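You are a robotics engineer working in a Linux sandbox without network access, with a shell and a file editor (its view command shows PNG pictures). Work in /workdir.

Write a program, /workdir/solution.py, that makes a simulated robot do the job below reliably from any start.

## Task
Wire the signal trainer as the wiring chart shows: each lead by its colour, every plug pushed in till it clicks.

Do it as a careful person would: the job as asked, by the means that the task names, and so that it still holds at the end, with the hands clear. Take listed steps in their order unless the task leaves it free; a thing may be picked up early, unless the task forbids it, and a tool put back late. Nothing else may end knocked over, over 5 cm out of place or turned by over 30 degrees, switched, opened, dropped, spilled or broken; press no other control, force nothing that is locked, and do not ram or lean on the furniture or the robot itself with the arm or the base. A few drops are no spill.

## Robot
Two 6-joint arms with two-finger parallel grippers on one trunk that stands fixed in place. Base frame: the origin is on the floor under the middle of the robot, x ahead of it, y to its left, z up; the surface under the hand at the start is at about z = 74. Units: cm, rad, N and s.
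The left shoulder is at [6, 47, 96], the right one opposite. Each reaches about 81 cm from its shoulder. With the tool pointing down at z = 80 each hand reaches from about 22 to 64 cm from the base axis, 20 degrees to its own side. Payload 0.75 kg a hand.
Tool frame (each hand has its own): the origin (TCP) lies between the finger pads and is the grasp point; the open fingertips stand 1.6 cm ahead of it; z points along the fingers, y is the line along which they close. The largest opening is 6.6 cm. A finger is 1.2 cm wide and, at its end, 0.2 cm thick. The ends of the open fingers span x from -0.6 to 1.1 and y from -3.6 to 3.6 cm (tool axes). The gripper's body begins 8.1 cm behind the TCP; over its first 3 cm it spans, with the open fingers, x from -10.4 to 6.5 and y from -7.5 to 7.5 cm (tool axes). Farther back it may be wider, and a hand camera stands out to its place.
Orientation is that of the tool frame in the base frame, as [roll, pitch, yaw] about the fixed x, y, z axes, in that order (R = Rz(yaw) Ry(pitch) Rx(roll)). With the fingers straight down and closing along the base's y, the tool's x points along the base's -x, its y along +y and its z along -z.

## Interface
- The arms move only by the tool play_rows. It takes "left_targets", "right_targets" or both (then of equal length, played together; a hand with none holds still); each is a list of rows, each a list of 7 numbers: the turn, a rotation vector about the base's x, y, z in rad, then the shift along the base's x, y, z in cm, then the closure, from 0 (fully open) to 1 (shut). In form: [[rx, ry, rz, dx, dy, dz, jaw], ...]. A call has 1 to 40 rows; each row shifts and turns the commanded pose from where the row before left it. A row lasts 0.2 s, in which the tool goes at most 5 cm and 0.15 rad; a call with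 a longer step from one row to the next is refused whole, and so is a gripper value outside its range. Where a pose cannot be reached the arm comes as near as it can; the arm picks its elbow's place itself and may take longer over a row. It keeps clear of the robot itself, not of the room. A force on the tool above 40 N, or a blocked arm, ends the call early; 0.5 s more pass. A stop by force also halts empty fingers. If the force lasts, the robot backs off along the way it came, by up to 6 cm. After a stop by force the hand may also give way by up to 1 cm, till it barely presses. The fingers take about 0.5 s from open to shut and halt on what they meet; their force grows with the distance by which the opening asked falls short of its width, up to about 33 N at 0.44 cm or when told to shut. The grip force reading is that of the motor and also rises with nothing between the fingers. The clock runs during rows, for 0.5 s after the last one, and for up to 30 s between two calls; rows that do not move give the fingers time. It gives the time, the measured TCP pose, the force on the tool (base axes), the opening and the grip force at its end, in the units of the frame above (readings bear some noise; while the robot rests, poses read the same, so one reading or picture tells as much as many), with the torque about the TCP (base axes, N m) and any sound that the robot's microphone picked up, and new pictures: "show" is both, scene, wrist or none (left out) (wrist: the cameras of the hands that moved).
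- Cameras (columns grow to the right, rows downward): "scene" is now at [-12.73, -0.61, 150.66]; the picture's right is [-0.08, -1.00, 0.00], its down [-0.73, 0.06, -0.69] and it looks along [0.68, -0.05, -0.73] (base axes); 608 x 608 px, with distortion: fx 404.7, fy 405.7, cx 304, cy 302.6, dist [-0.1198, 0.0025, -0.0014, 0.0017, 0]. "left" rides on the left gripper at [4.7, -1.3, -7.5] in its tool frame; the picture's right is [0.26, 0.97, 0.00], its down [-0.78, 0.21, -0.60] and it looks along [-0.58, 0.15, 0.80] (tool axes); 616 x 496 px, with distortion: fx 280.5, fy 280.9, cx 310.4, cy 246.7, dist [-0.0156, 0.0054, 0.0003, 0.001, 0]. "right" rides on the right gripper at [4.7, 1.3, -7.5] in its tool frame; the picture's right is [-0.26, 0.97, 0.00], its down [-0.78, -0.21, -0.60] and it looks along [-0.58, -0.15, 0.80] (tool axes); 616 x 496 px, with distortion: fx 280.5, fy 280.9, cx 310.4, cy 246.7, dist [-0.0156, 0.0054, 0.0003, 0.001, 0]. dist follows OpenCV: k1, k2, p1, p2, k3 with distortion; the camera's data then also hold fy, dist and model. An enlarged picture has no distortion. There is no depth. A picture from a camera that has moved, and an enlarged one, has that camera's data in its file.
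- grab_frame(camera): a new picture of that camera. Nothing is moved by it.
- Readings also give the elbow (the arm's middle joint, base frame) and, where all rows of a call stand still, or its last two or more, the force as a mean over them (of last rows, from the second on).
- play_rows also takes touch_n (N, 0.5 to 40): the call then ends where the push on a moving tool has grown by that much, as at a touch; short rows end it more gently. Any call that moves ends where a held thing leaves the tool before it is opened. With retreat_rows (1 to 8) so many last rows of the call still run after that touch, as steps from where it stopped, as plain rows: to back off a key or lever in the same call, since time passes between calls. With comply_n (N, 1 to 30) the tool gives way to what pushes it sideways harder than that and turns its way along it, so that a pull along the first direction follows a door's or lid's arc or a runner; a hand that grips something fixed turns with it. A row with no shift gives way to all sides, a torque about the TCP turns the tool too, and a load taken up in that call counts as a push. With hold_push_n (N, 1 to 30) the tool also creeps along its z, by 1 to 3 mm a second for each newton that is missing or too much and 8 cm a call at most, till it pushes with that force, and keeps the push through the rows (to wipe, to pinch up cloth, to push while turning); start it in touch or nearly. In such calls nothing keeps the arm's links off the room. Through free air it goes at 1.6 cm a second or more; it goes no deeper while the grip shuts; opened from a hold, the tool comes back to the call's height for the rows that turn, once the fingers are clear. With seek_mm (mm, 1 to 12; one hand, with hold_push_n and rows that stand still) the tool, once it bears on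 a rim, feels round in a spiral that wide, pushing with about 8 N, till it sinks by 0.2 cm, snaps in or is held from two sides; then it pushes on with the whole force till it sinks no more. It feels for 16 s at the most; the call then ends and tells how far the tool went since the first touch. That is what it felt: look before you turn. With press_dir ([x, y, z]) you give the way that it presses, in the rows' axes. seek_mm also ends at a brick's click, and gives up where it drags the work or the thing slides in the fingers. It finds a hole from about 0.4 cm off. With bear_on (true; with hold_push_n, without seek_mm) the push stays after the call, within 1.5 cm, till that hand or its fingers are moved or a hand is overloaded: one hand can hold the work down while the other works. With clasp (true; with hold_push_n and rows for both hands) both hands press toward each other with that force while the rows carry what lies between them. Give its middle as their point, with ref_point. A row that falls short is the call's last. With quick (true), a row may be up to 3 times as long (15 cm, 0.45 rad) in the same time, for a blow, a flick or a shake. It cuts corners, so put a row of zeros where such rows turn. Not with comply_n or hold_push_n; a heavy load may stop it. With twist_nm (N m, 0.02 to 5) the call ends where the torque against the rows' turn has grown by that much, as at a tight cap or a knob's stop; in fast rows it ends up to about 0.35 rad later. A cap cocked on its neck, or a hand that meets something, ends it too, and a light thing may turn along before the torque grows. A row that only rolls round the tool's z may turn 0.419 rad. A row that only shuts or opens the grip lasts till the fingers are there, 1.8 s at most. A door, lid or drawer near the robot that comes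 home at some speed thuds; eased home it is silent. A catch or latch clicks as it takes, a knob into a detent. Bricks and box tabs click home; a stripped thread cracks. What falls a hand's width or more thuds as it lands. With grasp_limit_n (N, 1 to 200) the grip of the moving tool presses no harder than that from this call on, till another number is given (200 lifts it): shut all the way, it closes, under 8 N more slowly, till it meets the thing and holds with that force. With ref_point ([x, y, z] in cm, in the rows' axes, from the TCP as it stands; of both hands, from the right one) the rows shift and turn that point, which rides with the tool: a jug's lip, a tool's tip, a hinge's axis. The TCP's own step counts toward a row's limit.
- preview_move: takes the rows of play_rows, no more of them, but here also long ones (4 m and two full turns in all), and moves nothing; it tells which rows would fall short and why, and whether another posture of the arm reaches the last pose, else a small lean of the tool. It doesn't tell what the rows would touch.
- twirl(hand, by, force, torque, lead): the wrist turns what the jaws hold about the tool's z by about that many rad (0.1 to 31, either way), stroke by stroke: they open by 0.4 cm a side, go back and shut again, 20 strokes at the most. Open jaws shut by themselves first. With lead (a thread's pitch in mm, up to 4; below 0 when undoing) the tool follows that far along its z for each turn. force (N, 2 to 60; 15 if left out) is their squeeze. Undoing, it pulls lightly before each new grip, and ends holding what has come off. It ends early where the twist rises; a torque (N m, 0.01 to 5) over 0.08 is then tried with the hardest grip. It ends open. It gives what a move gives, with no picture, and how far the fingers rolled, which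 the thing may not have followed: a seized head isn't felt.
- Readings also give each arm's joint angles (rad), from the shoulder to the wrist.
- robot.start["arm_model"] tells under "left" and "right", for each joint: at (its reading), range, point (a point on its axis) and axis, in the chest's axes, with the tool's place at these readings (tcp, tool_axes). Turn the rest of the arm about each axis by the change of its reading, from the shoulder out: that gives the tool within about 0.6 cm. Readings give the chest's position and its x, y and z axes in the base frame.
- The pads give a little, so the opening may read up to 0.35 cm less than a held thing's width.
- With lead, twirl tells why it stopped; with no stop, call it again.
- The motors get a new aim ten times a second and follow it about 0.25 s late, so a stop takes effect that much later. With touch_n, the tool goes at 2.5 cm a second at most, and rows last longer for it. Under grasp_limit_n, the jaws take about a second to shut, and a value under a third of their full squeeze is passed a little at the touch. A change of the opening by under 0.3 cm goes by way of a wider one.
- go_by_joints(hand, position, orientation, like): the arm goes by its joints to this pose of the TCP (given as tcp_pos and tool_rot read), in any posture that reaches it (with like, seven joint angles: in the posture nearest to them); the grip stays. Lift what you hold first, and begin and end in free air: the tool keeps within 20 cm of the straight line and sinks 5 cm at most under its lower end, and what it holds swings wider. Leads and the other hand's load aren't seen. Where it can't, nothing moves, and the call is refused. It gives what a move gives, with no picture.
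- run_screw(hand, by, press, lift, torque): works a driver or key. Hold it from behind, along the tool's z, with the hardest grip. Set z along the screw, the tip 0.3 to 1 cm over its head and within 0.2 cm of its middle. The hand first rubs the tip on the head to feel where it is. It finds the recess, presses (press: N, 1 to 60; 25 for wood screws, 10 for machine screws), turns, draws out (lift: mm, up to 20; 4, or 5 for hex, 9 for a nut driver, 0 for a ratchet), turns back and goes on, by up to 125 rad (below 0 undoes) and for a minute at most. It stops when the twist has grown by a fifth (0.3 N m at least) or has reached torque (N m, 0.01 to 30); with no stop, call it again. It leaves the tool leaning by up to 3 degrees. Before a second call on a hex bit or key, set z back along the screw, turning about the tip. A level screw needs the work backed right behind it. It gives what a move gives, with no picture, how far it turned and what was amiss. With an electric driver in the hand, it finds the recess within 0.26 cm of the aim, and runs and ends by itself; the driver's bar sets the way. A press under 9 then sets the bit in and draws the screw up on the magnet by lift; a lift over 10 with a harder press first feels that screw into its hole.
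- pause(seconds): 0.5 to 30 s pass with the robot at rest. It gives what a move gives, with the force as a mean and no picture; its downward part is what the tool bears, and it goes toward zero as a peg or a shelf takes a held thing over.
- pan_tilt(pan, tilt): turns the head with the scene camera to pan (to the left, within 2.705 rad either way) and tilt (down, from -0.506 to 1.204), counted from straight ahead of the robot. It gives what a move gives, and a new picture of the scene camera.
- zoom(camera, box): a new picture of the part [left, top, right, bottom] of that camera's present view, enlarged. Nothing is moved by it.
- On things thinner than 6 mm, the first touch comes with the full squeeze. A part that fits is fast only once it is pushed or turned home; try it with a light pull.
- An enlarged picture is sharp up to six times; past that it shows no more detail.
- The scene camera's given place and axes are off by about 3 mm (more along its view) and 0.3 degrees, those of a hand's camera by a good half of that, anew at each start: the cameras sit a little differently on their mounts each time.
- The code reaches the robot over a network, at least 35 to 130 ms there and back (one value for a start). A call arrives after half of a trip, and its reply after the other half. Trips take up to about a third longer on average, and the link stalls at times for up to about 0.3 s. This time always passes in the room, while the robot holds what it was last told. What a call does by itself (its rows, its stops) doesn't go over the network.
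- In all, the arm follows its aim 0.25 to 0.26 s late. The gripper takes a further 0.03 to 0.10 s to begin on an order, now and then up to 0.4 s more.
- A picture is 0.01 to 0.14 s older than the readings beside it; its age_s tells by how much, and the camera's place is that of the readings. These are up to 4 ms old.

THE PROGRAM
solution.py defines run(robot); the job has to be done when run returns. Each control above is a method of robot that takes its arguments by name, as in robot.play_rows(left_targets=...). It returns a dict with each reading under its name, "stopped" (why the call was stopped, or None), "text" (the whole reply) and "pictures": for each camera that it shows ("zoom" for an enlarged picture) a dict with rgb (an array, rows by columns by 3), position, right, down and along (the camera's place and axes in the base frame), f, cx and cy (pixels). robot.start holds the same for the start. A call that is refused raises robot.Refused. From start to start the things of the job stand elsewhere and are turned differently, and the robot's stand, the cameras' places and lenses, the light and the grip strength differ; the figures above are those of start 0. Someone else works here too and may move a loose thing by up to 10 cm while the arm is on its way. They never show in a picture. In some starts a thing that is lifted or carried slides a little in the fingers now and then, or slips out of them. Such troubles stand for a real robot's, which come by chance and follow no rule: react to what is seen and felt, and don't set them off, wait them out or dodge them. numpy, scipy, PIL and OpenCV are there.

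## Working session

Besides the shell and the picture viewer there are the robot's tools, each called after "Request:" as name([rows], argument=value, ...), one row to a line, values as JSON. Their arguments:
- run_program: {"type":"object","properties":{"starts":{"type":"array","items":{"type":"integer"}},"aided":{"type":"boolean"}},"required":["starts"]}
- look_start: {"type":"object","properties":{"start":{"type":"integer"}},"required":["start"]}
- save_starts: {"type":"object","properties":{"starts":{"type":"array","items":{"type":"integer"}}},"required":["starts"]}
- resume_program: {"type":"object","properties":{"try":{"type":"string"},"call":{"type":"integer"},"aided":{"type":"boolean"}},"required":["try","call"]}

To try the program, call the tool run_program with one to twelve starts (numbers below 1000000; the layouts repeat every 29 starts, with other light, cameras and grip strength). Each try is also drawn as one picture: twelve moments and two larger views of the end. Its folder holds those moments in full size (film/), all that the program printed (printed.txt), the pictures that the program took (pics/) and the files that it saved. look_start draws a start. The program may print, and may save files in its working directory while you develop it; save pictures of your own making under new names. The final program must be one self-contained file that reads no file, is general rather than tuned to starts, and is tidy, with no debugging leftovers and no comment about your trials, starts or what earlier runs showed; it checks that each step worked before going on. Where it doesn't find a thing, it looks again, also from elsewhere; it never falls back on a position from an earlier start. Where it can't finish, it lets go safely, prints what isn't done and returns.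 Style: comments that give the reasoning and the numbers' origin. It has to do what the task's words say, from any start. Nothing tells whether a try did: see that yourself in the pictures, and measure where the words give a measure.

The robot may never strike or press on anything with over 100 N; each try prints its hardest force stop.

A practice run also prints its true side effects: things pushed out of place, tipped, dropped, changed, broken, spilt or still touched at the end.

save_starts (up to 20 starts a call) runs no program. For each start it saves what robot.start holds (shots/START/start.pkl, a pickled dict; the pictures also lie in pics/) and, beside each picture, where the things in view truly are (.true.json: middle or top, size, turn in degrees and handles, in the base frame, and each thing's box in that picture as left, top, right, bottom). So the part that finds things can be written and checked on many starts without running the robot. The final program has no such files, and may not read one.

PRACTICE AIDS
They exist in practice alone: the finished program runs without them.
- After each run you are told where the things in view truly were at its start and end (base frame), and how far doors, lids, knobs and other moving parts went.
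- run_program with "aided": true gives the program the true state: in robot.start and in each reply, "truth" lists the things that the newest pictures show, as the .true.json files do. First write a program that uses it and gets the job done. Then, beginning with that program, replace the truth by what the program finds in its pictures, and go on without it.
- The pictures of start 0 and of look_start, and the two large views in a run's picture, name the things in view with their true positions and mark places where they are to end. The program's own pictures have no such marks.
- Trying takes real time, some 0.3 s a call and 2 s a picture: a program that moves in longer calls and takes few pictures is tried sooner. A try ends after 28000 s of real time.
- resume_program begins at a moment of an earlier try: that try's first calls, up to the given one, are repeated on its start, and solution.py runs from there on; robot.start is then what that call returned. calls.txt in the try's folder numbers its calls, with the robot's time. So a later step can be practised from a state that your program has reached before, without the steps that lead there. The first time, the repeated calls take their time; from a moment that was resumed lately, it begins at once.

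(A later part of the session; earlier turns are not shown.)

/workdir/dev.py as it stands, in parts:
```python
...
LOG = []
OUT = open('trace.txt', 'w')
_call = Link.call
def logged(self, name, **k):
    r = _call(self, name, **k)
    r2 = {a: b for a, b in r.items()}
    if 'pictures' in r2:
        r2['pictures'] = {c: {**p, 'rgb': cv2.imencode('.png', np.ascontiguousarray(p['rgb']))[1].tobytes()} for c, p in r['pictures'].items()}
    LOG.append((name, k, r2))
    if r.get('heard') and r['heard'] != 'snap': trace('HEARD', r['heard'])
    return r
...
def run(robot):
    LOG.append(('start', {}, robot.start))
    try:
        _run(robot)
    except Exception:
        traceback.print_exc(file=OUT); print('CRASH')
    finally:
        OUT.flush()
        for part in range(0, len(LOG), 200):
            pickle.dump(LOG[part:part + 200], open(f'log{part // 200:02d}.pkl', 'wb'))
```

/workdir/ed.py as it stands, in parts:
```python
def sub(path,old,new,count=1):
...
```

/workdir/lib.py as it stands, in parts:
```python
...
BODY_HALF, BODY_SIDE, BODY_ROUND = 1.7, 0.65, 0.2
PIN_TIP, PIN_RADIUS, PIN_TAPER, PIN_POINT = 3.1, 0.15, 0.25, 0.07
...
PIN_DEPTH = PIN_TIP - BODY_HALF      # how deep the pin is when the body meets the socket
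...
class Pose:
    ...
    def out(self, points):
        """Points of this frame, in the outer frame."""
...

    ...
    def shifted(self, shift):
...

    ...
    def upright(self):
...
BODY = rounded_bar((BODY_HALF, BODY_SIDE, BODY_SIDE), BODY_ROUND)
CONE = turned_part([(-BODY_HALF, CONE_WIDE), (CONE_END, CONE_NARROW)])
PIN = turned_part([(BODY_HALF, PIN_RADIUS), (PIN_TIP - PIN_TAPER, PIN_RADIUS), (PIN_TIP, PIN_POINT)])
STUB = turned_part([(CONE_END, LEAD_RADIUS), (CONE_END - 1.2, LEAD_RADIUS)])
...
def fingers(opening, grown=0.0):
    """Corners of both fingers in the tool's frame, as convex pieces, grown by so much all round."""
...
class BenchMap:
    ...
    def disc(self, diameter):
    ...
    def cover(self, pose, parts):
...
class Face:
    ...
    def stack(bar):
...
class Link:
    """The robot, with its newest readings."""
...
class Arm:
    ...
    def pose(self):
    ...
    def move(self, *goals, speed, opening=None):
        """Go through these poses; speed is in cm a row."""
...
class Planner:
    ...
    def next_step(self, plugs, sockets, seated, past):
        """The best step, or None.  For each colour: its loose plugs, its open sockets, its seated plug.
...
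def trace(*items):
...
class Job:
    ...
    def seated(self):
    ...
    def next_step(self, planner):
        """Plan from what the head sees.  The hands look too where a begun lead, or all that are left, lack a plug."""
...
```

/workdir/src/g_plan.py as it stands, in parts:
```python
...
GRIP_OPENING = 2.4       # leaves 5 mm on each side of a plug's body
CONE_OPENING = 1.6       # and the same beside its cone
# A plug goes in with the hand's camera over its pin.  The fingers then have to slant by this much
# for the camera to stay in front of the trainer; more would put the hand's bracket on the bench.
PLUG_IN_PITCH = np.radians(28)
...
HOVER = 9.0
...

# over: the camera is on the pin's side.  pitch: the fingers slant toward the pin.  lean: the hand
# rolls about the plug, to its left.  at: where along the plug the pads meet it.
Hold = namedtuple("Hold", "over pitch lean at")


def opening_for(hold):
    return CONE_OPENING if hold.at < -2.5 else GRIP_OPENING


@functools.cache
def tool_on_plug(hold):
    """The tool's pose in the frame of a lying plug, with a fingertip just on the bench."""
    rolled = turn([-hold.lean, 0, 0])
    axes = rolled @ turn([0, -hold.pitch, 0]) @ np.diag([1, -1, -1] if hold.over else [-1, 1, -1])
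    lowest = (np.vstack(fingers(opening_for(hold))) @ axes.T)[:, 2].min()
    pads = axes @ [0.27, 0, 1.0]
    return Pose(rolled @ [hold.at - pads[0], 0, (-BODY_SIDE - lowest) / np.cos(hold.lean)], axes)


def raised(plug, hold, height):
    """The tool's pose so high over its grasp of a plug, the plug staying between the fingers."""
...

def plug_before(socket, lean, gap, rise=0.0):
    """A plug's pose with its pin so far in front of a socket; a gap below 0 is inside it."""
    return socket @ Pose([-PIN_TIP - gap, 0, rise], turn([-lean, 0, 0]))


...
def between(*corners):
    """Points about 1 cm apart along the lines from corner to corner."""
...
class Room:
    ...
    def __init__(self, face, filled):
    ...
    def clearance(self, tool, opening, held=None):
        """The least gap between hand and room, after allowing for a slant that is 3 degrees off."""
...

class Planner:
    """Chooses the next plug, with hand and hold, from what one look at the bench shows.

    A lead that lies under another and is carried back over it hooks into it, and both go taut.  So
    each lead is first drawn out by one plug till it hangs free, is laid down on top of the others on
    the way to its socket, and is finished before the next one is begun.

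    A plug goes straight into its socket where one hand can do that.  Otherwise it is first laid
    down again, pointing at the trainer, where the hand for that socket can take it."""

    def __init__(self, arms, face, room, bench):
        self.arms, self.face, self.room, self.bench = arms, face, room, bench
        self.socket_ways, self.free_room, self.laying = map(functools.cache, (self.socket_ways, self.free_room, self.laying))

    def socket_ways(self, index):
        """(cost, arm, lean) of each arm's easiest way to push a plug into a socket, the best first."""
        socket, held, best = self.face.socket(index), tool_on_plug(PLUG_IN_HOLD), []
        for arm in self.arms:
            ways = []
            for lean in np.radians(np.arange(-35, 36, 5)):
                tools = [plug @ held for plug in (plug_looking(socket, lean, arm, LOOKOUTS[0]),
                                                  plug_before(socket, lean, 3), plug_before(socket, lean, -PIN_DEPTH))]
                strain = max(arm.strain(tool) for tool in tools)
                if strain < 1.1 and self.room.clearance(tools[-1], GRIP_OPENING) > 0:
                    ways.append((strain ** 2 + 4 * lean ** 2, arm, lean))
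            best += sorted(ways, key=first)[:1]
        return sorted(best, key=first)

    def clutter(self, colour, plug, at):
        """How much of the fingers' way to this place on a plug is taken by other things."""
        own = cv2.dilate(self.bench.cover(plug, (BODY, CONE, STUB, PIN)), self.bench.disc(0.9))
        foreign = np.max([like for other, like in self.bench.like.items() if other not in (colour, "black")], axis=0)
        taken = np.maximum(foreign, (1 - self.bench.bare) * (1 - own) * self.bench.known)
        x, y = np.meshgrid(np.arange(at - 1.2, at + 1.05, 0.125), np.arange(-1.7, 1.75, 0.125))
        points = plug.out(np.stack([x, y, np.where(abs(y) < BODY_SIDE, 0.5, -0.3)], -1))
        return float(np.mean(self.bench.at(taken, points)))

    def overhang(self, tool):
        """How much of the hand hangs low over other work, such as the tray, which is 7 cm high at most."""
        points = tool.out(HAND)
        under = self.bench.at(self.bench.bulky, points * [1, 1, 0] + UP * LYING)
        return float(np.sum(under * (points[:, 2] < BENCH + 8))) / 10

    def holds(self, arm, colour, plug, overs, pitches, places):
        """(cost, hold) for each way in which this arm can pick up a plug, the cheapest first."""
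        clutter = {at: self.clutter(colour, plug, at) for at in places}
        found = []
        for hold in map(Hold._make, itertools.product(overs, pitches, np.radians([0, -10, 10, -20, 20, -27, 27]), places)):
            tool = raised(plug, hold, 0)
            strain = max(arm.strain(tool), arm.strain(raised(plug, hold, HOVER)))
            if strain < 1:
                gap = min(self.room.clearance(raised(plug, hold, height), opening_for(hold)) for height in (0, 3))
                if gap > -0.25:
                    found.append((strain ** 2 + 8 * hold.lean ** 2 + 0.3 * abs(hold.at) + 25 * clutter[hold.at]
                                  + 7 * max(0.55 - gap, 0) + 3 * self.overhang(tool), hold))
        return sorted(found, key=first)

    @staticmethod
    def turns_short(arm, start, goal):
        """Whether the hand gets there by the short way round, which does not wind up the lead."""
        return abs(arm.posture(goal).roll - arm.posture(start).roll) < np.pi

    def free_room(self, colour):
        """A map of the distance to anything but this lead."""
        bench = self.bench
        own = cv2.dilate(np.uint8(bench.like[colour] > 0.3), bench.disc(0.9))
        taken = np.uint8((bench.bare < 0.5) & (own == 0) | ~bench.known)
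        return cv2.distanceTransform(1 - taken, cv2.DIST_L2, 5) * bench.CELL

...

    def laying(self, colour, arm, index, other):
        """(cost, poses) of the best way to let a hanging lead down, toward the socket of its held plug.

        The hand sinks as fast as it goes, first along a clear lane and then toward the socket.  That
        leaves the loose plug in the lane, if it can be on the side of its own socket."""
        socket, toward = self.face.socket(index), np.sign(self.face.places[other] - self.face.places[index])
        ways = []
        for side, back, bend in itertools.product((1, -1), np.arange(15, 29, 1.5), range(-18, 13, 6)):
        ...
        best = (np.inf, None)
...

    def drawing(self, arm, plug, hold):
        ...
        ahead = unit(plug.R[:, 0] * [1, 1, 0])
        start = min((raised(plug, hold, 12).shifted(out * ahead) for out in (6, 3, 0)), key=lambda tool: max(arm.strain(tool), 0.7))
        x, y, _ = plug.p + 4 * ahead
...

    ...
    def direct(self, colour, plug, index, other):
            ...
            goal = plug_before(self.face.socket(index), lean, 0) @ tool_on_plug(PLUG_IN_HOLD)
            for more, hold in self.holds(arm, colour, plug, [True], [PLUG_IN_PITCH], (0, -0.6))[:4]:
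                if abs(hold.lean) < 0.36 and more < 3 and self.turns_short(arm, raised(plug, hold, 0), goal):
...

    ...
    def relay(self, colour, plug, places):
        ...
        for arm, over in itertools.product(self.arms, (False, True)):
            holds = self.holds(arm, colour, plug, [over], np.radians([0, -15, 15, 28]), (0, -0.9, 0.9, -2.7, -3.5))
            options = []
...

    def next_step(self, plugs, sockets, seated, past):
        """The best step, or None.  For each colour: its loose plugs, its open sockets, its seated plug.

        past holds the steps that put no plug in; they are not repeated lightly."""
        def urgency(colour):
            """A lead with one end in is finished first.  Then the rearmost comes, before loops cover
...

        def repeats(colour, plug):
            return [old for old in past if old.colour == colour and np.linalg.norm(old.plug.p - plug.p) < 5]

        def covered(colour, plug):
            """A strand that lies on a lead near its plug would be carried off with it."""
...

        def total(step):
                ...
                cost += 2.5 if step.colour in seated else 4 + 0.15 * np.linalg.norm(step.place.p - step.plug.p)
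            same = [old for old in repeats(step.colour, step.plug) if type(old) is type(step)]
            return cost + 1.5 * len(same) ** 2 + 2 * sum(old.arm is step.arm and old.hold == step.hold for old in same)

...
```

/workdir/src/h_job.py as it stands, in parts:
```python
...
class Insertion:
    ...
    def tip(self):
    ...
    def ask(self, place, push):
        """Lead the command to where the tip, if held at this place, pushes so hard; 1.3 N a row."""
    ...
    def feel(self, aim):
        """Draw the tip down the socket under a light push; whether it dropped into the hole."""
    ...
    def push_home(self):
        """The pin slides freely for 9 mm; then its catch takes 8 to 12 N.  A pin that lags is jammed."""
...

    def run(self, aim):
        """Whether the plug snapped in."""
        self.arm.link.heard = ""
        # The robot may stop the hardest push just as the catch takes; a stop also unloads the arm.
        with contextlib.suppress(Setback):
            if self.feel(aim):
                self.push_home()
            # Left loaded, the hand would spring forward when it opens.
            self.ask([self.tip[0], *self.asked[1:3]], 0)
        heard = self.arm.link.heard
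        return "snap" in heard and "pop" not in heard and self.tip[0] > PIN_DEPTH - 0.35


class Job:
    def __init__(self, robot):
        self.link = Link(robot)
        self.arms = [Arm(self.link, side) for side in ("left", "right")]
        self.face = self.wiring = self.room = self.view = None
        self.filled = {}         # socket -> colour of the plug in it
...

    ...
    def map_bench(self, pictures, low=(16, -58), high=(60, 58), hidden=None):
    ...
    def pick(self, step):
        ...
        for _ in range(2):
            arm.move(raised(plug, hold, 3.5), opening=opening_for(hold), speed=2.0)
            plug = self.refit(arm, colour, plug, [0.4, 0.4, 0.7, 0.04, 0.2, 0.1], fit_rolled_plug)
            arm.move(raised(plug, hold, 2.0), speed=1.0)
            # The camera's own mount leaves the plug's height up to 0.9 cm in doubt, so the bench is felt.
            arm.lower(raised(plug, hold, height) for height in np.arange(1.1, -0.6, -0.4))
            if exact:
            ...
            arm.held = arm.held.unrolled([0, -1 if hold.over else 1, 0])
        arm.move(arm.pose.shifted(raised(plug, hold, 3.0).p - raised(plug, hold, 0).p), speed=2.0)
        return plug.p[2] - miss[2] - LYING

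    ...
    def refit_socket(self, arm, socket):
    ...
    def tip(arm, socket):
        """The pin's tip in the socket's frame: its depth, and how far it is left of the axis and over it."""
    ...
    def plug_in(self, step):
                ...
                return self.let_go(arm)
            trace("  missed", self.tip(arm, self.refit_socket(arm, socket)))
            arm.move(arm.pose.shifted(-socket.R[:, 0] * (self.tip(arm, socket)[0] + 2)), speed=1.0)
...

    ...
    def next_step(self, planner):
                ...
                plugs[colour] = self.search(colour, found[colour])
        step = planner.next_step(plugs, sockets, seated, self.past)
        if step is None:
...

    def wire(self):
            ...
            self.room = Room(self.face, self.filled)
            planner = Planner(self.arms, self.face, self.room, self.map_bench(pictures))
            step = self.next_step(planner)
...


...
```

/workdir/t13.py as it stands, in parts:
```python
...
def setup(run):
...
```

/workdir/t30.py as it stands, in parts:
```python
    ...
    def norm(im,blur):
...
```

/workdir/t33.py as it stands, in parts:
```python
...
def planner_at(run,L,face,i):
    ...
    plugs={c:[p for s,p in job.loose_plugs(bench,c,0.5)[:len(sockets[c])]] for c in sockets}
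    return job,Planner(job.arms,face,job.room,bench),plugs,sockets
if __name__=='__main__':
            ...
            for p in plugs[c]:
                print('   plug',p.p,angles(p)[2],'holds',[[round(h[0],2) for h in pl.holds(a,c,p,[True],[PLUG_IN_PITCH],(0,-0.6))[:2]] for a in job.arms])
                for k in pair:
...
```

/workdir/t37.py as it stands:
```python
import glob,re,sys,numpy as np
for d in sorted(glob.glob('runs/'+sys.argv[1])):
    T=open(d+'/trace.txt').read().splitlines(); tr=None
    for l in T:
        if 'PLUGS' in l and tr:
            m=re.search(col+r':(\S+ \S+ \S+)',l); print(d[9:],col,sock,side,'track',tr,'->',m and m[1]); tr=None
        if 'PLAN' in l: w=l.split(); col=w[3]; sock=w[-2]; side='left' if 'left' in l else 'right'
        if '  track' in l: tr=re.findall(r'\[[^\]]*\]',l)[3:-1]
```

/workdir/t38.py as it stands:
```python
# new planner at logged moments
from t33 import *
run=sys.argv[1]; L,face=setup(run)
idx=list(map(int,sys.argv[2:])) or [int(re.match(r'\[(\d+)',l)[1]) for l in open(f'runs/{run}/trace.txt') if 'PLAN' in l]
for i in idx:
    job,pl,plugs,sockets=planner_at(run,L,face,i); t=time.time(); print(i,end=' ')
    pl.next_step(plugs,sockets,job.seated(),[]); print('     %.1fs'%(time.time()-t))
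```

View /tmp/a.png

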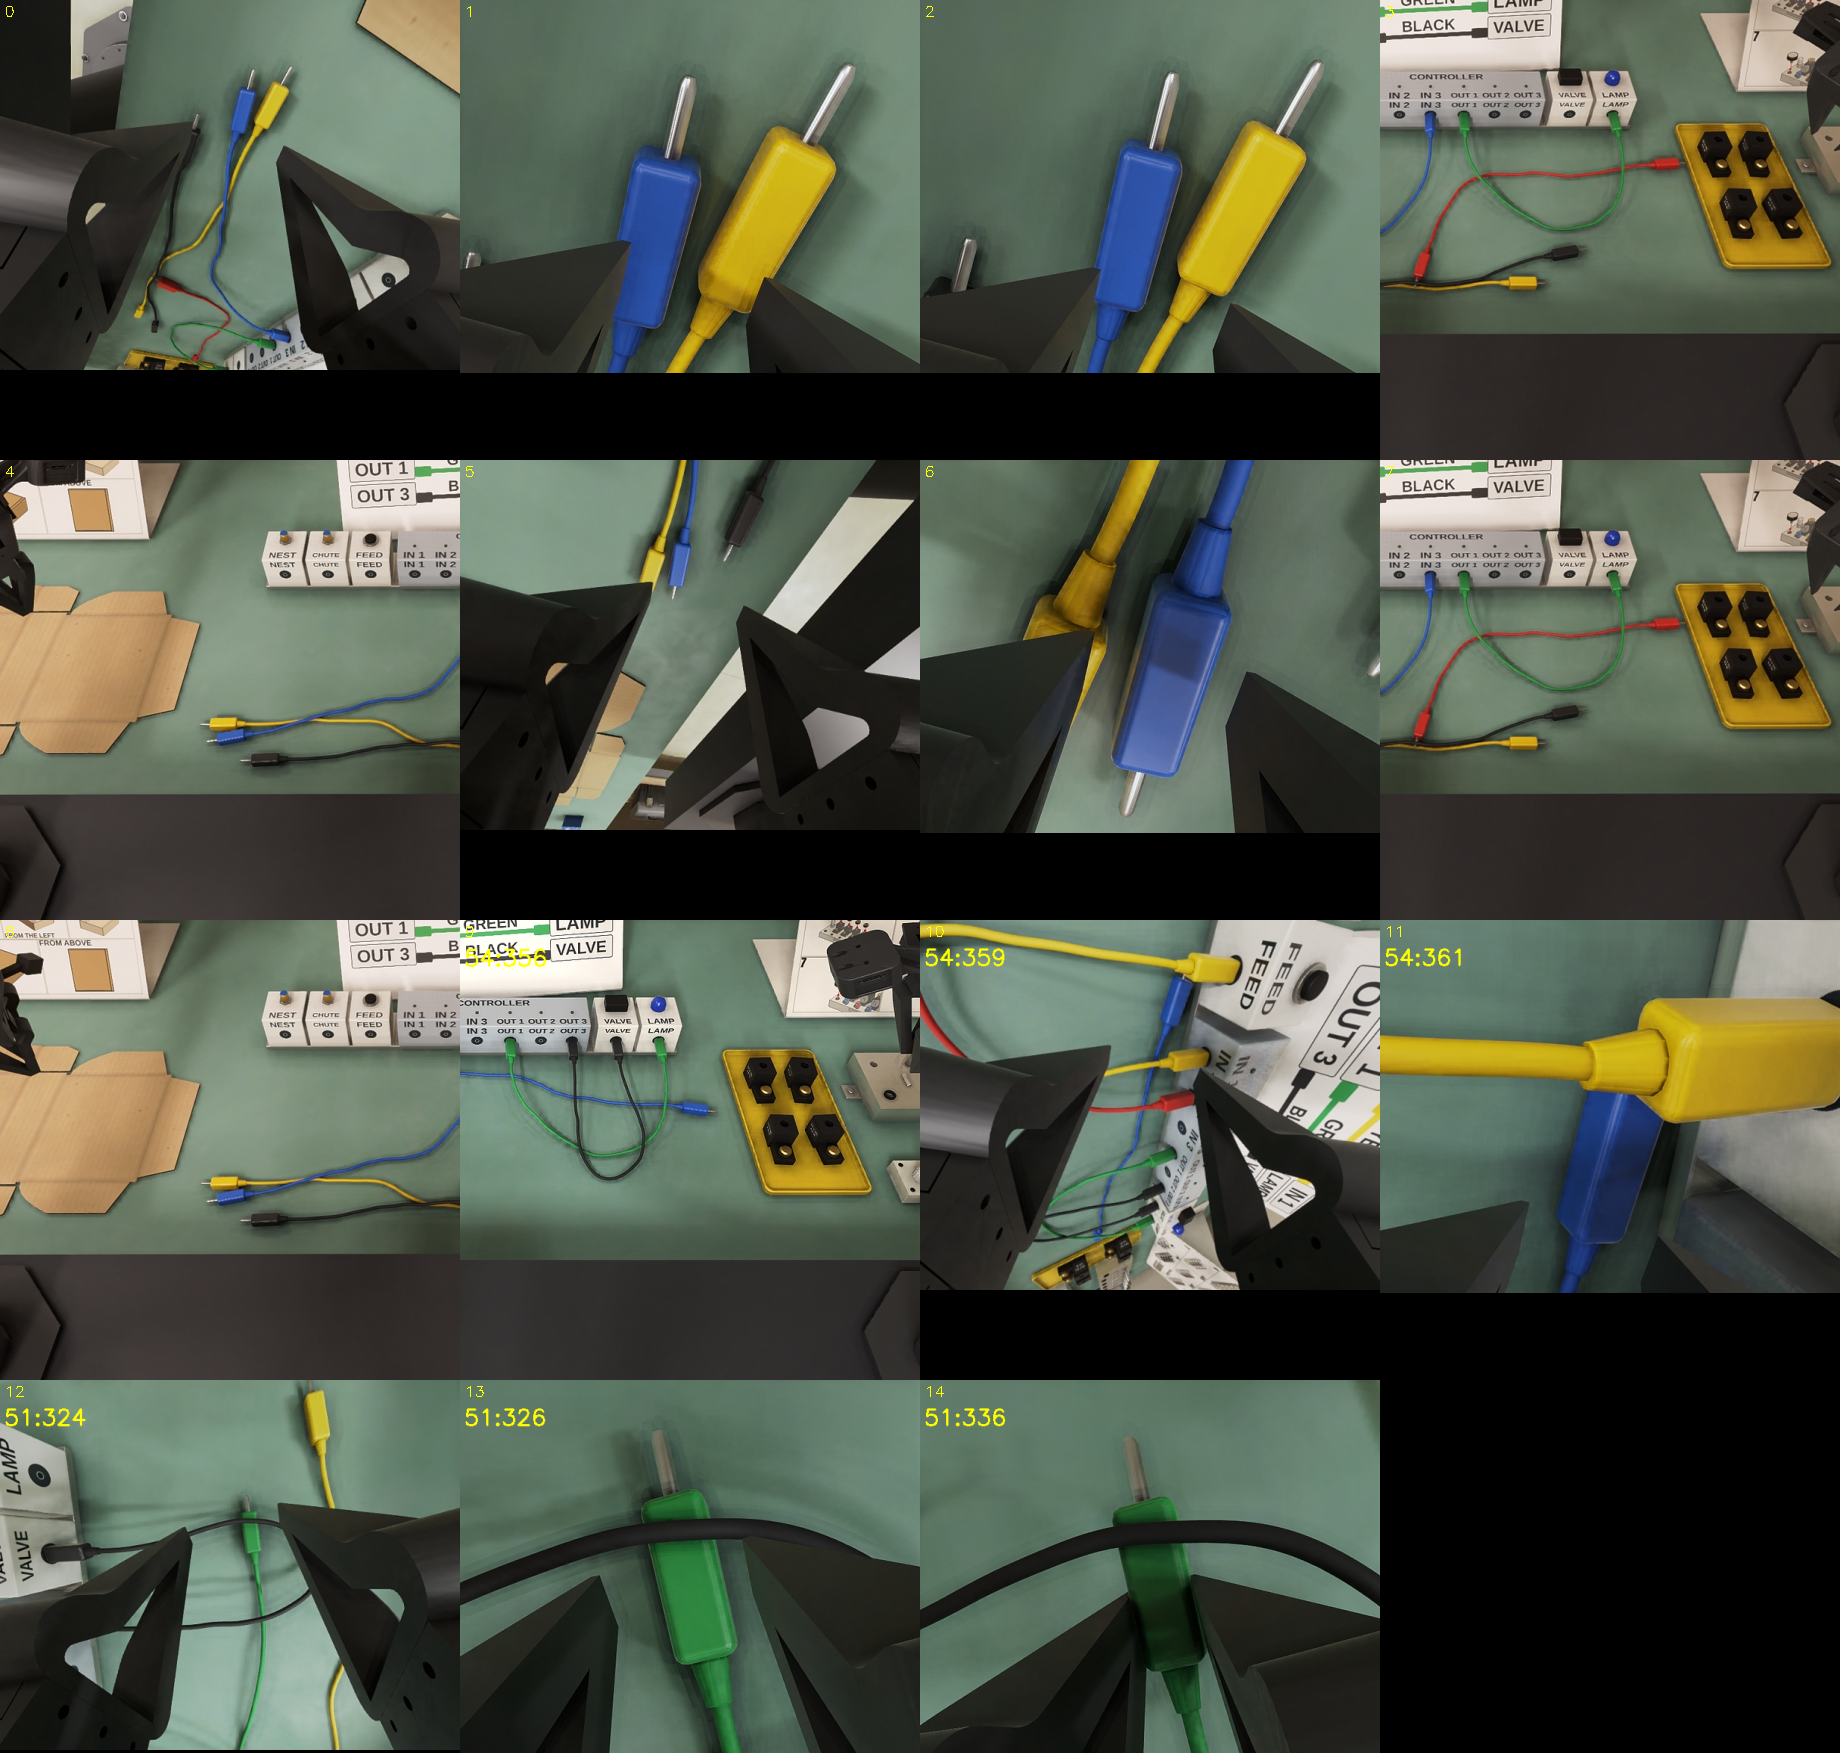

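```bash
cd /workdir; python3 t37.py '018_start*' | awk '{print}' | sed 's/track//; s/[][]//g' | cut -c1-100 | awk '{printf "%s | ", $0; if (NR%2==0) print ""}' | tr -d "'," | tr -s ' '; ls -la runs/018_start44/*.pkl; cat > t39.py <<'EOF'
from t33 import *
import resource
run='018_start44'; L,face=setup(run); print('loaded',resource.getrusage(0).ru_maxrss//1024)
for i in [int(re.match(r'\[(\d+)',l)[1]) for l in open(f'runs/{run}/trace.txt') if 'PLAN' in l][:8]:
    job,pl,plugs,sockets=planner_at(run,L,face,i); pl.next_step(plugs,sockets,job.seated(),[]); print(resource.getrusage(0).ru_maxrss//1024)
EOF
python3 t39.py | grep -v "PLAN\|track" | tr '\n' ' '; python3 sc.py 4 018_start44:3,4,5,6 018_start45:0,1,2,3 018_start49:10,11,12,13 018_start54:9,10,11,12
```

```text
start44 blue 5 left 44. 41. 123. 44. 6. 88. -> 0.94(38 36 70) | start44 green 6 right 36. -28. 123. 36. 1. 95. -> 0.78(31 -23 -70) | 
start44 yellow 3 left 36. 43. 123. 36. 15. 96. -> 0.80(31 35 50) | start44 red 4 left 45. 37. 122. 45. 4. 91. -> 0.86(44 34 50) | 
start44 black 8 right 36. -20. 122. 36. 4. 101. -> 0.69(36 -17 -30) | start45 blue 5 right 37. -8. 122. 37. -28. 105. -> 0.97(31 -6 60) | 
start45 black 8 right 45. -39. 122. 45. -12. 97. -> 0.66(36 -31 -60) | start45 green 6 right 45. -42. 122. 45. -9. 91. -> 0.80(41 -33 -40) | 
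start45 red 4 left 36. 28. 123. 36. 1. 97. -> 0.87(28 19 70) | start45 yellow 2 right 36. -27. 123. 36. -0. 97. -> 0.86(31 -25 -90) | 
start46 blue 5 left 37. 36. 122. 37. 12. 100. -> 0.91(25 27 80) | start46 green 6 right 41. -31. 122. 41. 1. 92. -> 0.84(35 -22 -40) | 
start46 red 4 left 38. 36. 122. 38. 5. 93. -> 0.86(29 31 90) | start46 black 8 right 37. -26. 122. 37. -2. 100. -> 0.66(29 -20 -60) | 
start46 yellow 3 left 37. 31. 123. 37. 3. 96. -> 0.87(29 24 60) | start48 blue 5 left 39. 36. 122. 39. 6. 95. -> 0.93(35 28 60) | 
start48 green 6 right 44. -32. 122. 44. 1. 90. -> 0.86(38 -30 -70) | start48 black 8 right 37. -26. 122. 37. -2. 100. -> 0.64(32 -26 -60) | 
start48 yellow 3 left 37. 31. 123. 37. 3. 96. -> 0.96(30 24 50) | start48 red 4 right 37. -30. 123. 37. -1. 96. -> 0.86(28 -19 -70) | 
start49 blue 5 left 42. 40. 123. 42. 6. 90. -> 0.90(35 29 60) | start49 red 4 left 40. 35. 122. 41. 4. 93. -> 0.88(33 27 50) | 
start49 yellow 3 left 42. 40. 123. 42. 9. 93. -> 0.83(33 30 60) | start49 green 6 right 36. -28. 123. 36. 1. 95. -> 0.91(28 -24 -80) | 
start49 black 8 right 36. -20. 122. 36. 4. 101. -> 0.60(38 -9 -110) | start50 blue 5 left 37. 34. 123. 37. 6. 96. -> 0.94(32 20 50) | 
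start50 green 6 right 39. -28. 123. 38. 1. 94. -> 0.83(35 -20 -50) | start50 black 8 right 38. -27. 122. 38. -2. 99. -> 0.66(30 -17 -60) | 
start51 blue 5 left 36. 28. 123. 36. 1. 97. -> 0.91(27 19 80) | start51 black 8 right 41. -33. 122. 41. -7. 98. -> 0.67(34 -29 -70) | 
start51 red 4 left 37. 29. 123. 37. -1. 94. -> 0.94(30 20 60) | start51 green 6 right 42. -36. 122. 42. -4. 92. -> 0.90(43 -16 0)0.80(43 | 
start51 green 6 right 45. -37. 122. 45. -4. 91. -> 0.92(42 -37 -50) | start51 yellow 3 left 37. 26. 122. 37. -2. 96. -> 0.93(31 18 50) | 
start52 blue 5 left 39. 33. 123. 40. 0. 91. -> 0.86(34 28 70) | start52 green 6 right 41. -31. 122. 41. 1. 92. -> 0.85(35 -30 -70) | 
start52 red 4 left 36. 34. 123. 37. 4. 94. -> 0.93(32 32 70) | start52 black 8 right 37. -26. 122. 37. -2. 100. -> 0.70(28 -20 -60) | 
start52 yellow 3 left 36. 31. 123. 37. 3. 96. -> 0.95(28 23 60) | start53 red 4 left 37. 30. 123. 37. -0. 94. -> 0.88(35 29 60) | 
start53 green 6 right 37. -32. 123. 37. -3. 96. -> 0.84(28 -22 -60) | start53 yellow 3 left 36. 33. 123. 36. 4. 96. -> 0.93(30 25 60) | 
start53 black 8 right 39. -32. 123. 39. -6. 99. -> 0.72(28 -28 -60) | start53 blue 5 right 36. -4. 122. 36. -23. 106. -> 0.89(27 -3 70) | 
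start54 green 6 right 37. -27. 123. 36. 1. 96. -> 0.87(28 -21 -60) | start54 yellow 3 left 39. 34. 122. 40. 3. 93. -> 0.90(33 32 70) | 
start54 black 8 right 37. -26. 123. 36. -2. 100. -> 0.72(28 -21 -60) | start54 red 4 left 36. 34. 123. 37. 4. 94. -> 0.90(29 24 60) | 
start54 blue 5 right 37. -30. 123. 37. 0. 94. -> 0.91(36 -24 -50) | start55 green 6 right 36. -38. 122. 36. -10. 96. -> 0.86(34 -28 -50) | 
start55 blue 5 left 39. 31. 123. 39. 1. 95. -> 0.69(29 27 100) | start56 blue 5 left 42. 34. 122. 43. -0. 90. -> 0.95(36 21 50) | 
start56 red 4 left 41. 29. 122. 41. -2. 93. -> 0.85(37 21 60) | start56 green 6 right 38. -27. 123. 38. 1. 96. -> 0.86(30 -28 -80) | 
-rw-r--r-- 1 agent agent 23522517 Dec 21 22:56 runs/018_start44/log00.pkl
-rw-r--r-- 1 agent agent 19296387 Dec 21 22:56 runs/018_start44/log01.pkl
-rw-r--r-- 1 agent agent 13142340 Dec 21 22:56 runs/018_start44/log02.pkl
loaded 175 217 258 288 288 291 320 320 321 
```

View /tmp/a.png

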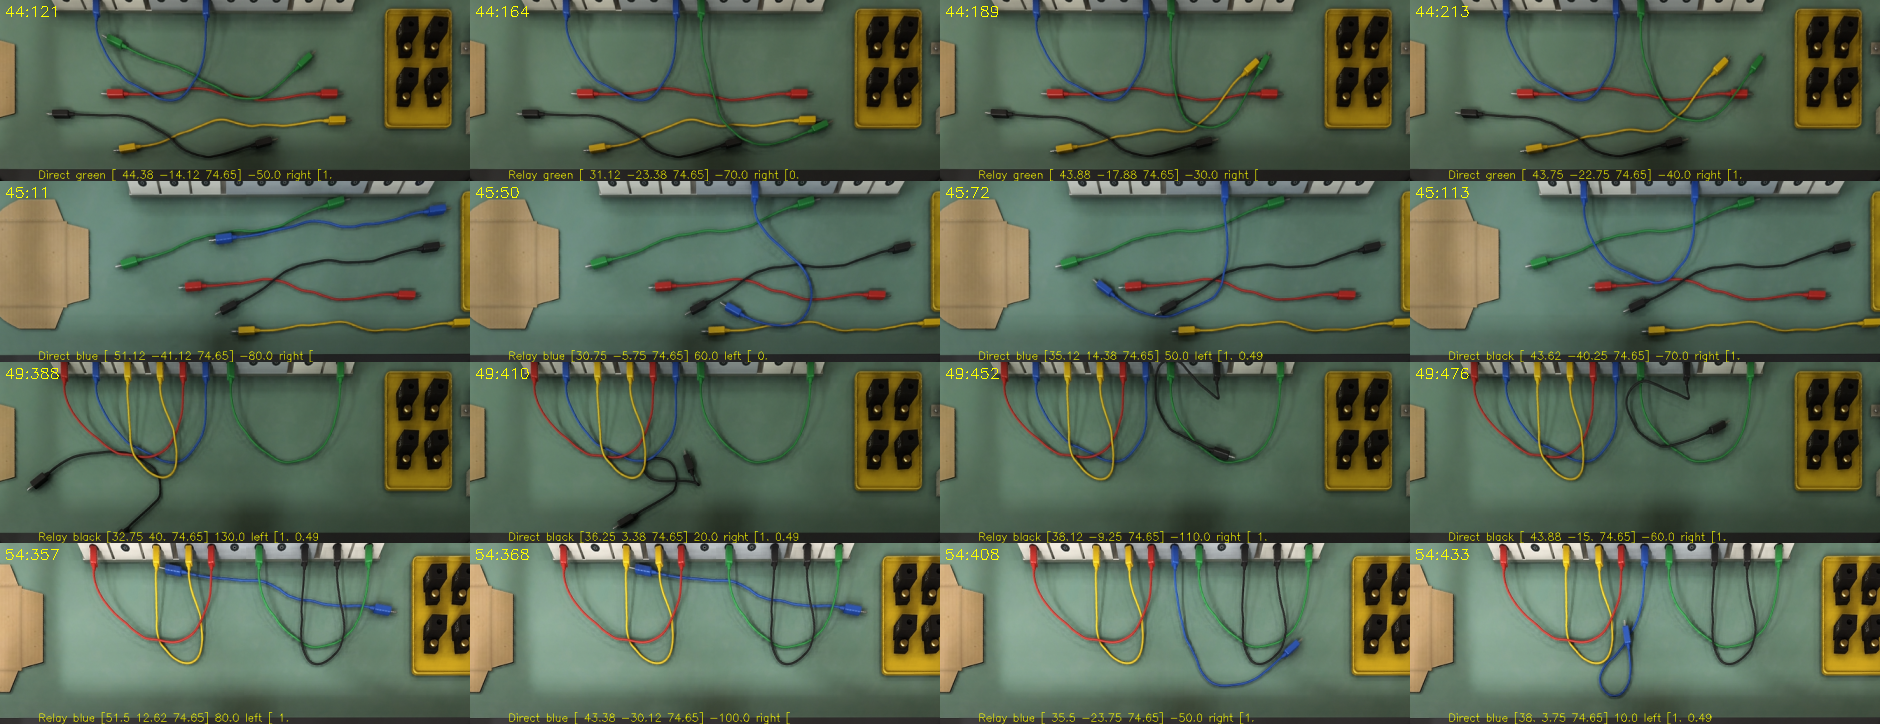

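```bash
cd /workdir; cp -r src src_018; python3 - <<'EOF'
from ed import *
G='src/g_plan.py'
between(G,'# over: the camera is on','@functools.cache\ndef tool_on_plug','''# over: the camera is on the pin's side.  pitch: the fingers slant toward the pin.  lean: the hand
# rolls about the plug, to its left.  at: where along the plug the pads meet it.  back: how far the
# plug is first drawn back, from under a strand that lies across it.
Hold = namedtuple("Hold", "over pitch lean at back", defaults=[0])


def opening_for(at):
    return CONE_OPENING if at < -2.5 else GRIP_OPENING


''')
sub(G,'fingers(opening_for(hold))','fingers(opening_for(hold.at))')
sub(G,'''def plug_before(''','''def lifted_off(plug, hold):
    """The tool's pose once it has taken a plug up."""
    return raised(plug, hold, 3.0).shifted(-hold.back * plug.upright().R[:, 0])


def plug_before(''')
sub(G,'''class Planner:''','''def remembered(method):
    """For a planner's answers, which hold as long as its one look at the bench does."""
    @functools.wraps(method)
    def answer(self, *question):
        if (method, question) not in self.memory:
            self.memory[method, question] = method(self, *question)
        return self.memory[method, question]
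    return answer


class Planner:''')
between(G,'''    def __init__(self, arms, face, room, bench):''','''        """(cost, arm, lean) of each arm's''','''    def __init__(self, arms, face, room, bench, past):
        """past holds the steps that put no plug in; they are not repeated lightly."""
        self.arms, self.face, self.room, self.bench, self.past = arms, face, room, bench, past
        self.memory = {}

    def tried(self, colour, plug, within):
        return [old for old in self.past if old.colour == colour and np.linalg.norm(old.plug.p - plug.p) < within]

    @remembered
    def socket_ways(self, index):
''')
between(G,'    def clutter(self','    def overhang(self','''    @remembered
    def clutter(self, colour, plug):
        """For each place at which a plug may be held: (cost of what lies in the fingers' way, Hold.back)."""
        bench = self.bench
        own = cv2.dilate(bench.cover(plug, (BODY, CONE, STUB, PIN)), bench.disc(0.9))
        foreign = np.max([like for other, like in bench.like.items() if other not in (colour, "black")], axis=0)
        taken = np.maximum(foreign, (1 - bench.bare) * (1 - own) * bench.known)
        # A strand gives way to a finger; what is as wide as a plug stops it.
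        solid = cv2.morphologyEx(np.uint8(taken > 0.5), cv2.MORPH_OPEN, bench.disc(1.25))

        def seen(layer, along, across):
            x, y = np.meshgrid(np.arange(*along, bench.CELL), across)
            return bench.at(layer, plug.out(np.stack([x, y, np.where(abs(y) < BODY_SIDE, 0.5, -0.3)], -1)))

        found = {}
        for at in GRIP_PLACES:
            pads, half = (at - 1.2, at + 1.05), opening_for(at) / 2
            crossed = seen(taken, (at + 0.6, PIN_TIP + 0.3), (-1.3, 1.3)).max(1).min() > 0.6
            found[at] = (25 * seen(taken, pads, np.linspace(-1, 1, 28) * (half + 0.5)).mean() + 1.5 * crossed
                         + 30 * seen(solid, pads, np.outer((-1, 1), half + np.array([-0.1, 0.1, 0.3]))).mean(), 5.5 * crossed)
        return found

''')
between(G,'''        clutter = {at: self.clutter''','''    @staticmethod
    def turns_short''','''        found = []
        for over, pitch, lean, at in itertools.product(overs, pitches, np.radians([0, -10, 10, -20, 20, -27, 27]), places):
            clutter, back = self.clutter(colour, plug)[at]
            hold = Hold(over, pitch, lean, at, back)
            tool = raised(plug, hold, 0)
            strain = max(arm.strain(tool), arm.strain(raised(plug, hold, HOVER)))
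            if strain < 1:
                gap = min(self.room.clearance(pose, opening_for(at)) for pose in (tool, raised(plug, hold, 3), lifted_off(plug, hold)))
                if gap > -0.25:
                    failures = sum(abs(old.hold.at - at) < 0.7 for old in self.tried(colour, plug, 1.5))
                    found.append((strain ** 2 + 8 * lean ** 2 + 0.3 * abs(at) + clutter + 1.5 * failures
                                  + 7 * max(0.55 - gap, 0) + 3 * self.overhang(tool), hold))
        return sorted(found, key=first)

''')
sub(G,'''    def free_room(self''','''    @remembered
    def free_room(self''')
sub(G,'''    def laying(self''','''    @remembered
    def laying(self''')
sub(G,'''[PLUG_IN_PITCH], (0, -0.6))[:4]''','''[PLUG_IN_PITCH], GRIP_PLACES[:2])[:4]''')
sub(G,'''np.radians([0, -15, 15, 28]), (0, -0.9, 0.9, -2.7, -3.5))''','''np.radians([0, -15, 15, 28]), GRIP_PLACES)''')
sub(G,'''# A plug goes in with the hand's camera''','''GRIP_PLACES = (0, -0.7, 0.9, -2.7, -3.5)      # along a plug; only the first two will do for pushing it in
# A plug goes in with the hand's camera''')
between(G,'''    def next_step(self''','''        def urgency''','''    def next_step(self, plugs, sockets, seated):
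        """The best step, or None.  For each colour: its loose plugs, its open sockets, its seated plug."""
''')
between(G,'''        def repeats(colour''','''        def covered(''','')
sub(G,'for old in repeats(step.colour, step.plug) if','for old in self.tried(step.colour, step.plug, 5) if')
sub(G,'''start = min((raised(plug, hold, 12).shifted(out * ahead) for out in (6, 3, 0)), key''','''start = min((raised(plug, hold, 12).shifted((out - 2 * hold.back * (out > 0)) * ahead) for out in (6, 3, 0)), key''') if False else None
H='src/h_job.py'
between(H,'''    def run(self, aim):''','class Job:','''    def run(self, aim):
        """Whether the plug's catch has taken."""
        link, home = self.arm.link, PIN_DEPTH - 0.35
        link.heard = ""
        try:
            if self.feel(aim):
                self.push_home()
        except Setback:      # the robot may stop the hardest push just as the catch takes; that unloads the arm
            self.asked = np.r_[self.tip, 0]
        if self.tip[0] > home and "snap" not in link.heard:
            # A click can go unheard.  A plug that has caught stands a light pull.
            self.ask([self.tip[0], *self.asked[1:3]], -5)
        # Left loaded, the hand would spring away when it opens.
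        self.ask([self.tip[0], *self.asked[1:3]], 0)
        return self.tip[0] > home and "pop" not in link.heard


''')
sub(H,'opening=opening_for(hold)','opening=opening_for(hold.at)')
sub(H,'''            arm.move(raised(plug, hold, 2.0), speed=1.0)''','''            arm.move(raised(plug, hold, 2.7), speed=1.0)''')
sub(H,'np.arange(1.1, -0.6, -0.4)','np.arange(2.3, -0.6, -0.4)')
sub(H,'''arm.move(arm.pose.shifted(raised(plug, hold, 3.0).p - raised(plug, hold, 0).p), speed=2.0)''','''arm.move(arm.pose.shifted(lifted_off(plug, hold).p - raised(plug, hold, 0).p), speed=2.0)''')
sub(H,'''self.map_bench(pictures))''','''self.map_bench(pictures), self.past)''')
s=open(H).read().replace('planner.next_step(plugs, sockets, seated, self.past)','planner.next_step(plugs, sockets, seated)').replace('trace("  missed", self.tip(arm, self.refit_socket(arm, socket)))','trace("  missed", self.tip(arm, socket))'); open(H,'w').write(s)
# harness: stream the log
s=open('dev.py').read()
s=s.replace("LOG.append((name, k, r2))","record((name, k, r2))").replace("LOG.append(('start', {}, robot.start))","record(('start', {}, robot.start))")
s=s.replace("_call = Link.call","_call = Link.call\ndef record(item):\n    pickle.dump([item], open(f'log{len(LOG) // 200:02d}.pkl', 'ab')); LOG.append(None)")
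s=s[:s.index("    finally:")]
open('dev.py','w').write(s)
for f in ('t33.py','t38.py','t39.py'):
    s=open(f).read().replace('job.room,bench)','job.room,bench,[])').replace('job.seated(),[])','job.seated())').replace('(0,-0.6)','(0,-0.7)'); open(f,'w').write(s)
EOF
cat v.py; python3 build.py; python3 undef.py; python3 t38.py 018_start51 322;  python3 t38.py 018_start44 164 189
```

```text
import pickle,sys,cv2,numpy as np
from mont import mont
def load(run):
    import glob
    return sum((pickle.load(open(f,'rb')) for f in sorted(glob.glob(f'/workdir/runs/{run}/log*.pkl'))),[])
def pic(L,i,c=None):
    P=L[i][2]['pictures']; p=dict(P[c] if c else list(P.values())[0])
    if isinstance(p['rgb'],bytes): p['rgb']=cv2.imdecode(np.frombuffer(p['rgb'],np.uint8),1)
    return p
if __name__=='__main__':
    L=load(sys.argv[1]); cols=int(sys.argv[2]); w=int(sys.argv[3])
    idx=[int(a) for a in sys.argv[4:]]
    mont([np.ascontiguousarray(pic(L,i)['rgb'][...,::-1]) for i in idx],'/tmp/a.png',cols,w,[str(i) for i in idx])
undefined {}
unused []
long lines [(1060, 135), (1117, 132), (1133, 132), (1209, 155), (1210, 139), (1212, 133), (1532, 136), (1607, 179)]
322 PLAN Direct green [ 38.12 -26.12  74.65] -80.0 right [ 1.    0.49  0.   -0.7   0.  ] cost 1.58 13.3 6 -0.09
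  track [ 39. -31.  87.] [ 38. -30. 128.] [ 42. -36. 122.] [42. -4. 92.] [0.   0.01 0.   0.13]
     1.5s
164 PLAN Relay green [ 31.12 -23.38  74.65] -70.0 right [ 0.   0.   0.  -2.7  0. ] cost 2.1 -15.4 [ 43.55 -18.23  74.65] -34.6 0.0
     2.2s
189 PLAN Relay green [ 43.88 -17.88  74.65] -30.0 right [ 0.   0.   0.  -3.5  0. ] cost 2.43 -15.07 [ 43.53 -23.23  74.65] -34.6 0.0
     2.6s
```

```bash
cd /workdir && ls && wc -l src/*.py && cat v.py && cat dev.py
```

```text
bl.py
build.py
col.py
dev.py
ed.py
exp_base.py
fr.py
fr2.py
fr3.py
g1.py
kin.py
lib.py
mont.py
pics
runs
sc.py
shots
solution.py
src
src_012
src_015
src_017
src_018
start0
t1.py
t10.py
t11.py
t12.py
t13.py
t14.py
t15.py
t16.py
t17.py
t18.py
t19.py
t2.py
t20.py
t21.py
t22.py
t23.py
t24.py
t25.py
t26.py
t27.py
t28.py
t29.py
t3.py
t30.py
t31.py
t32.py
t33.py
t34.py
t35.py
t36.py
t37.py
t38.py
t39.py
t4.py
t5.py
t6.py
t7.py
t8.py
t9.py
trace.txt
undef.py
v.py
x1.py
  174 src/a_geom.py
  116 src/b_shape.py
  143 src/c_bench.py
  186 src/d_trainer.py
   80 src/e_near.py
  179 src/f_arm.py
  335 src/g_plan.py
  447 src/h_job.py
 1660 total
import pickle,sys,cv2,numpy as np
from mont import mont
def load(run):
    import glob
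    return sum((pickle.load(open(f,'rb')) for f in sorted(glob.glob(f'/workdir/runs/{run}/log*.pkl'))),[])
def pic(L,i,c=None):
    P=L[i][2]['pictures']; p=dict(P[c] if c else list(P.values())[0])
    if isinstance(p['rgb'],bytes): p['rgb']=cv2.imdecode(np.frombuffer(p['rgb'],np.uint8),1)
    return p
if __name__=='__main__':
    L=load(sys.argv[1]); cols=int(sys.argv[2]); w=int(sys.argv[3])
    idx=[int(a) for a in sys.argv[4:]]
    mont([np.ascontiguousarray(pic(L,i)['rgb'][...,::-1]) for i in idx],'/tmp/a.png',cols,w,[str(i) for i in idx])


import pickle, traceback, time
np.set_printoptions(precision=2, suppress=True, linewidth=200)
LOG = []
OUT = open('trace.txt', 'w')
_call = Link.call
def record(item):
    pickle.dump([item], open(f'log{len(LOG) // 200:02d}.pkl', 'ab')); LOG.append(None)
def logged(self, name, **k):
    r = _call(self, name, **k)
    r2 = {a: b for a, b in r.items()}
    if 'pictures' in r2:
        r2['pictures'] = {c: {**p, 'rgb': cv2.imencode('.png', np.ascontiguousarray(p['rgb']))[1].tobytes()} for c, p in r['pictures'].items()}
    record((name, k, r2))
    if r.get('heard') and r['heard'] != 'snap': trace('HEARD', r['heard'])
    return r
Link.call = logged
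def trace(*items):
    print(f'[{len(LOG)-1}]', *(np.round(item, 2) if isinstance(item, (np.ndarray, float)) else item for item in items), file=OUT, flush=True)

_run = run
def run(robot):
    record(('start', {}, robot.start))
    try:
        _run(robot)
    except Exception:
        traceback.print_exc(file=OUT); print('CRASH')
```

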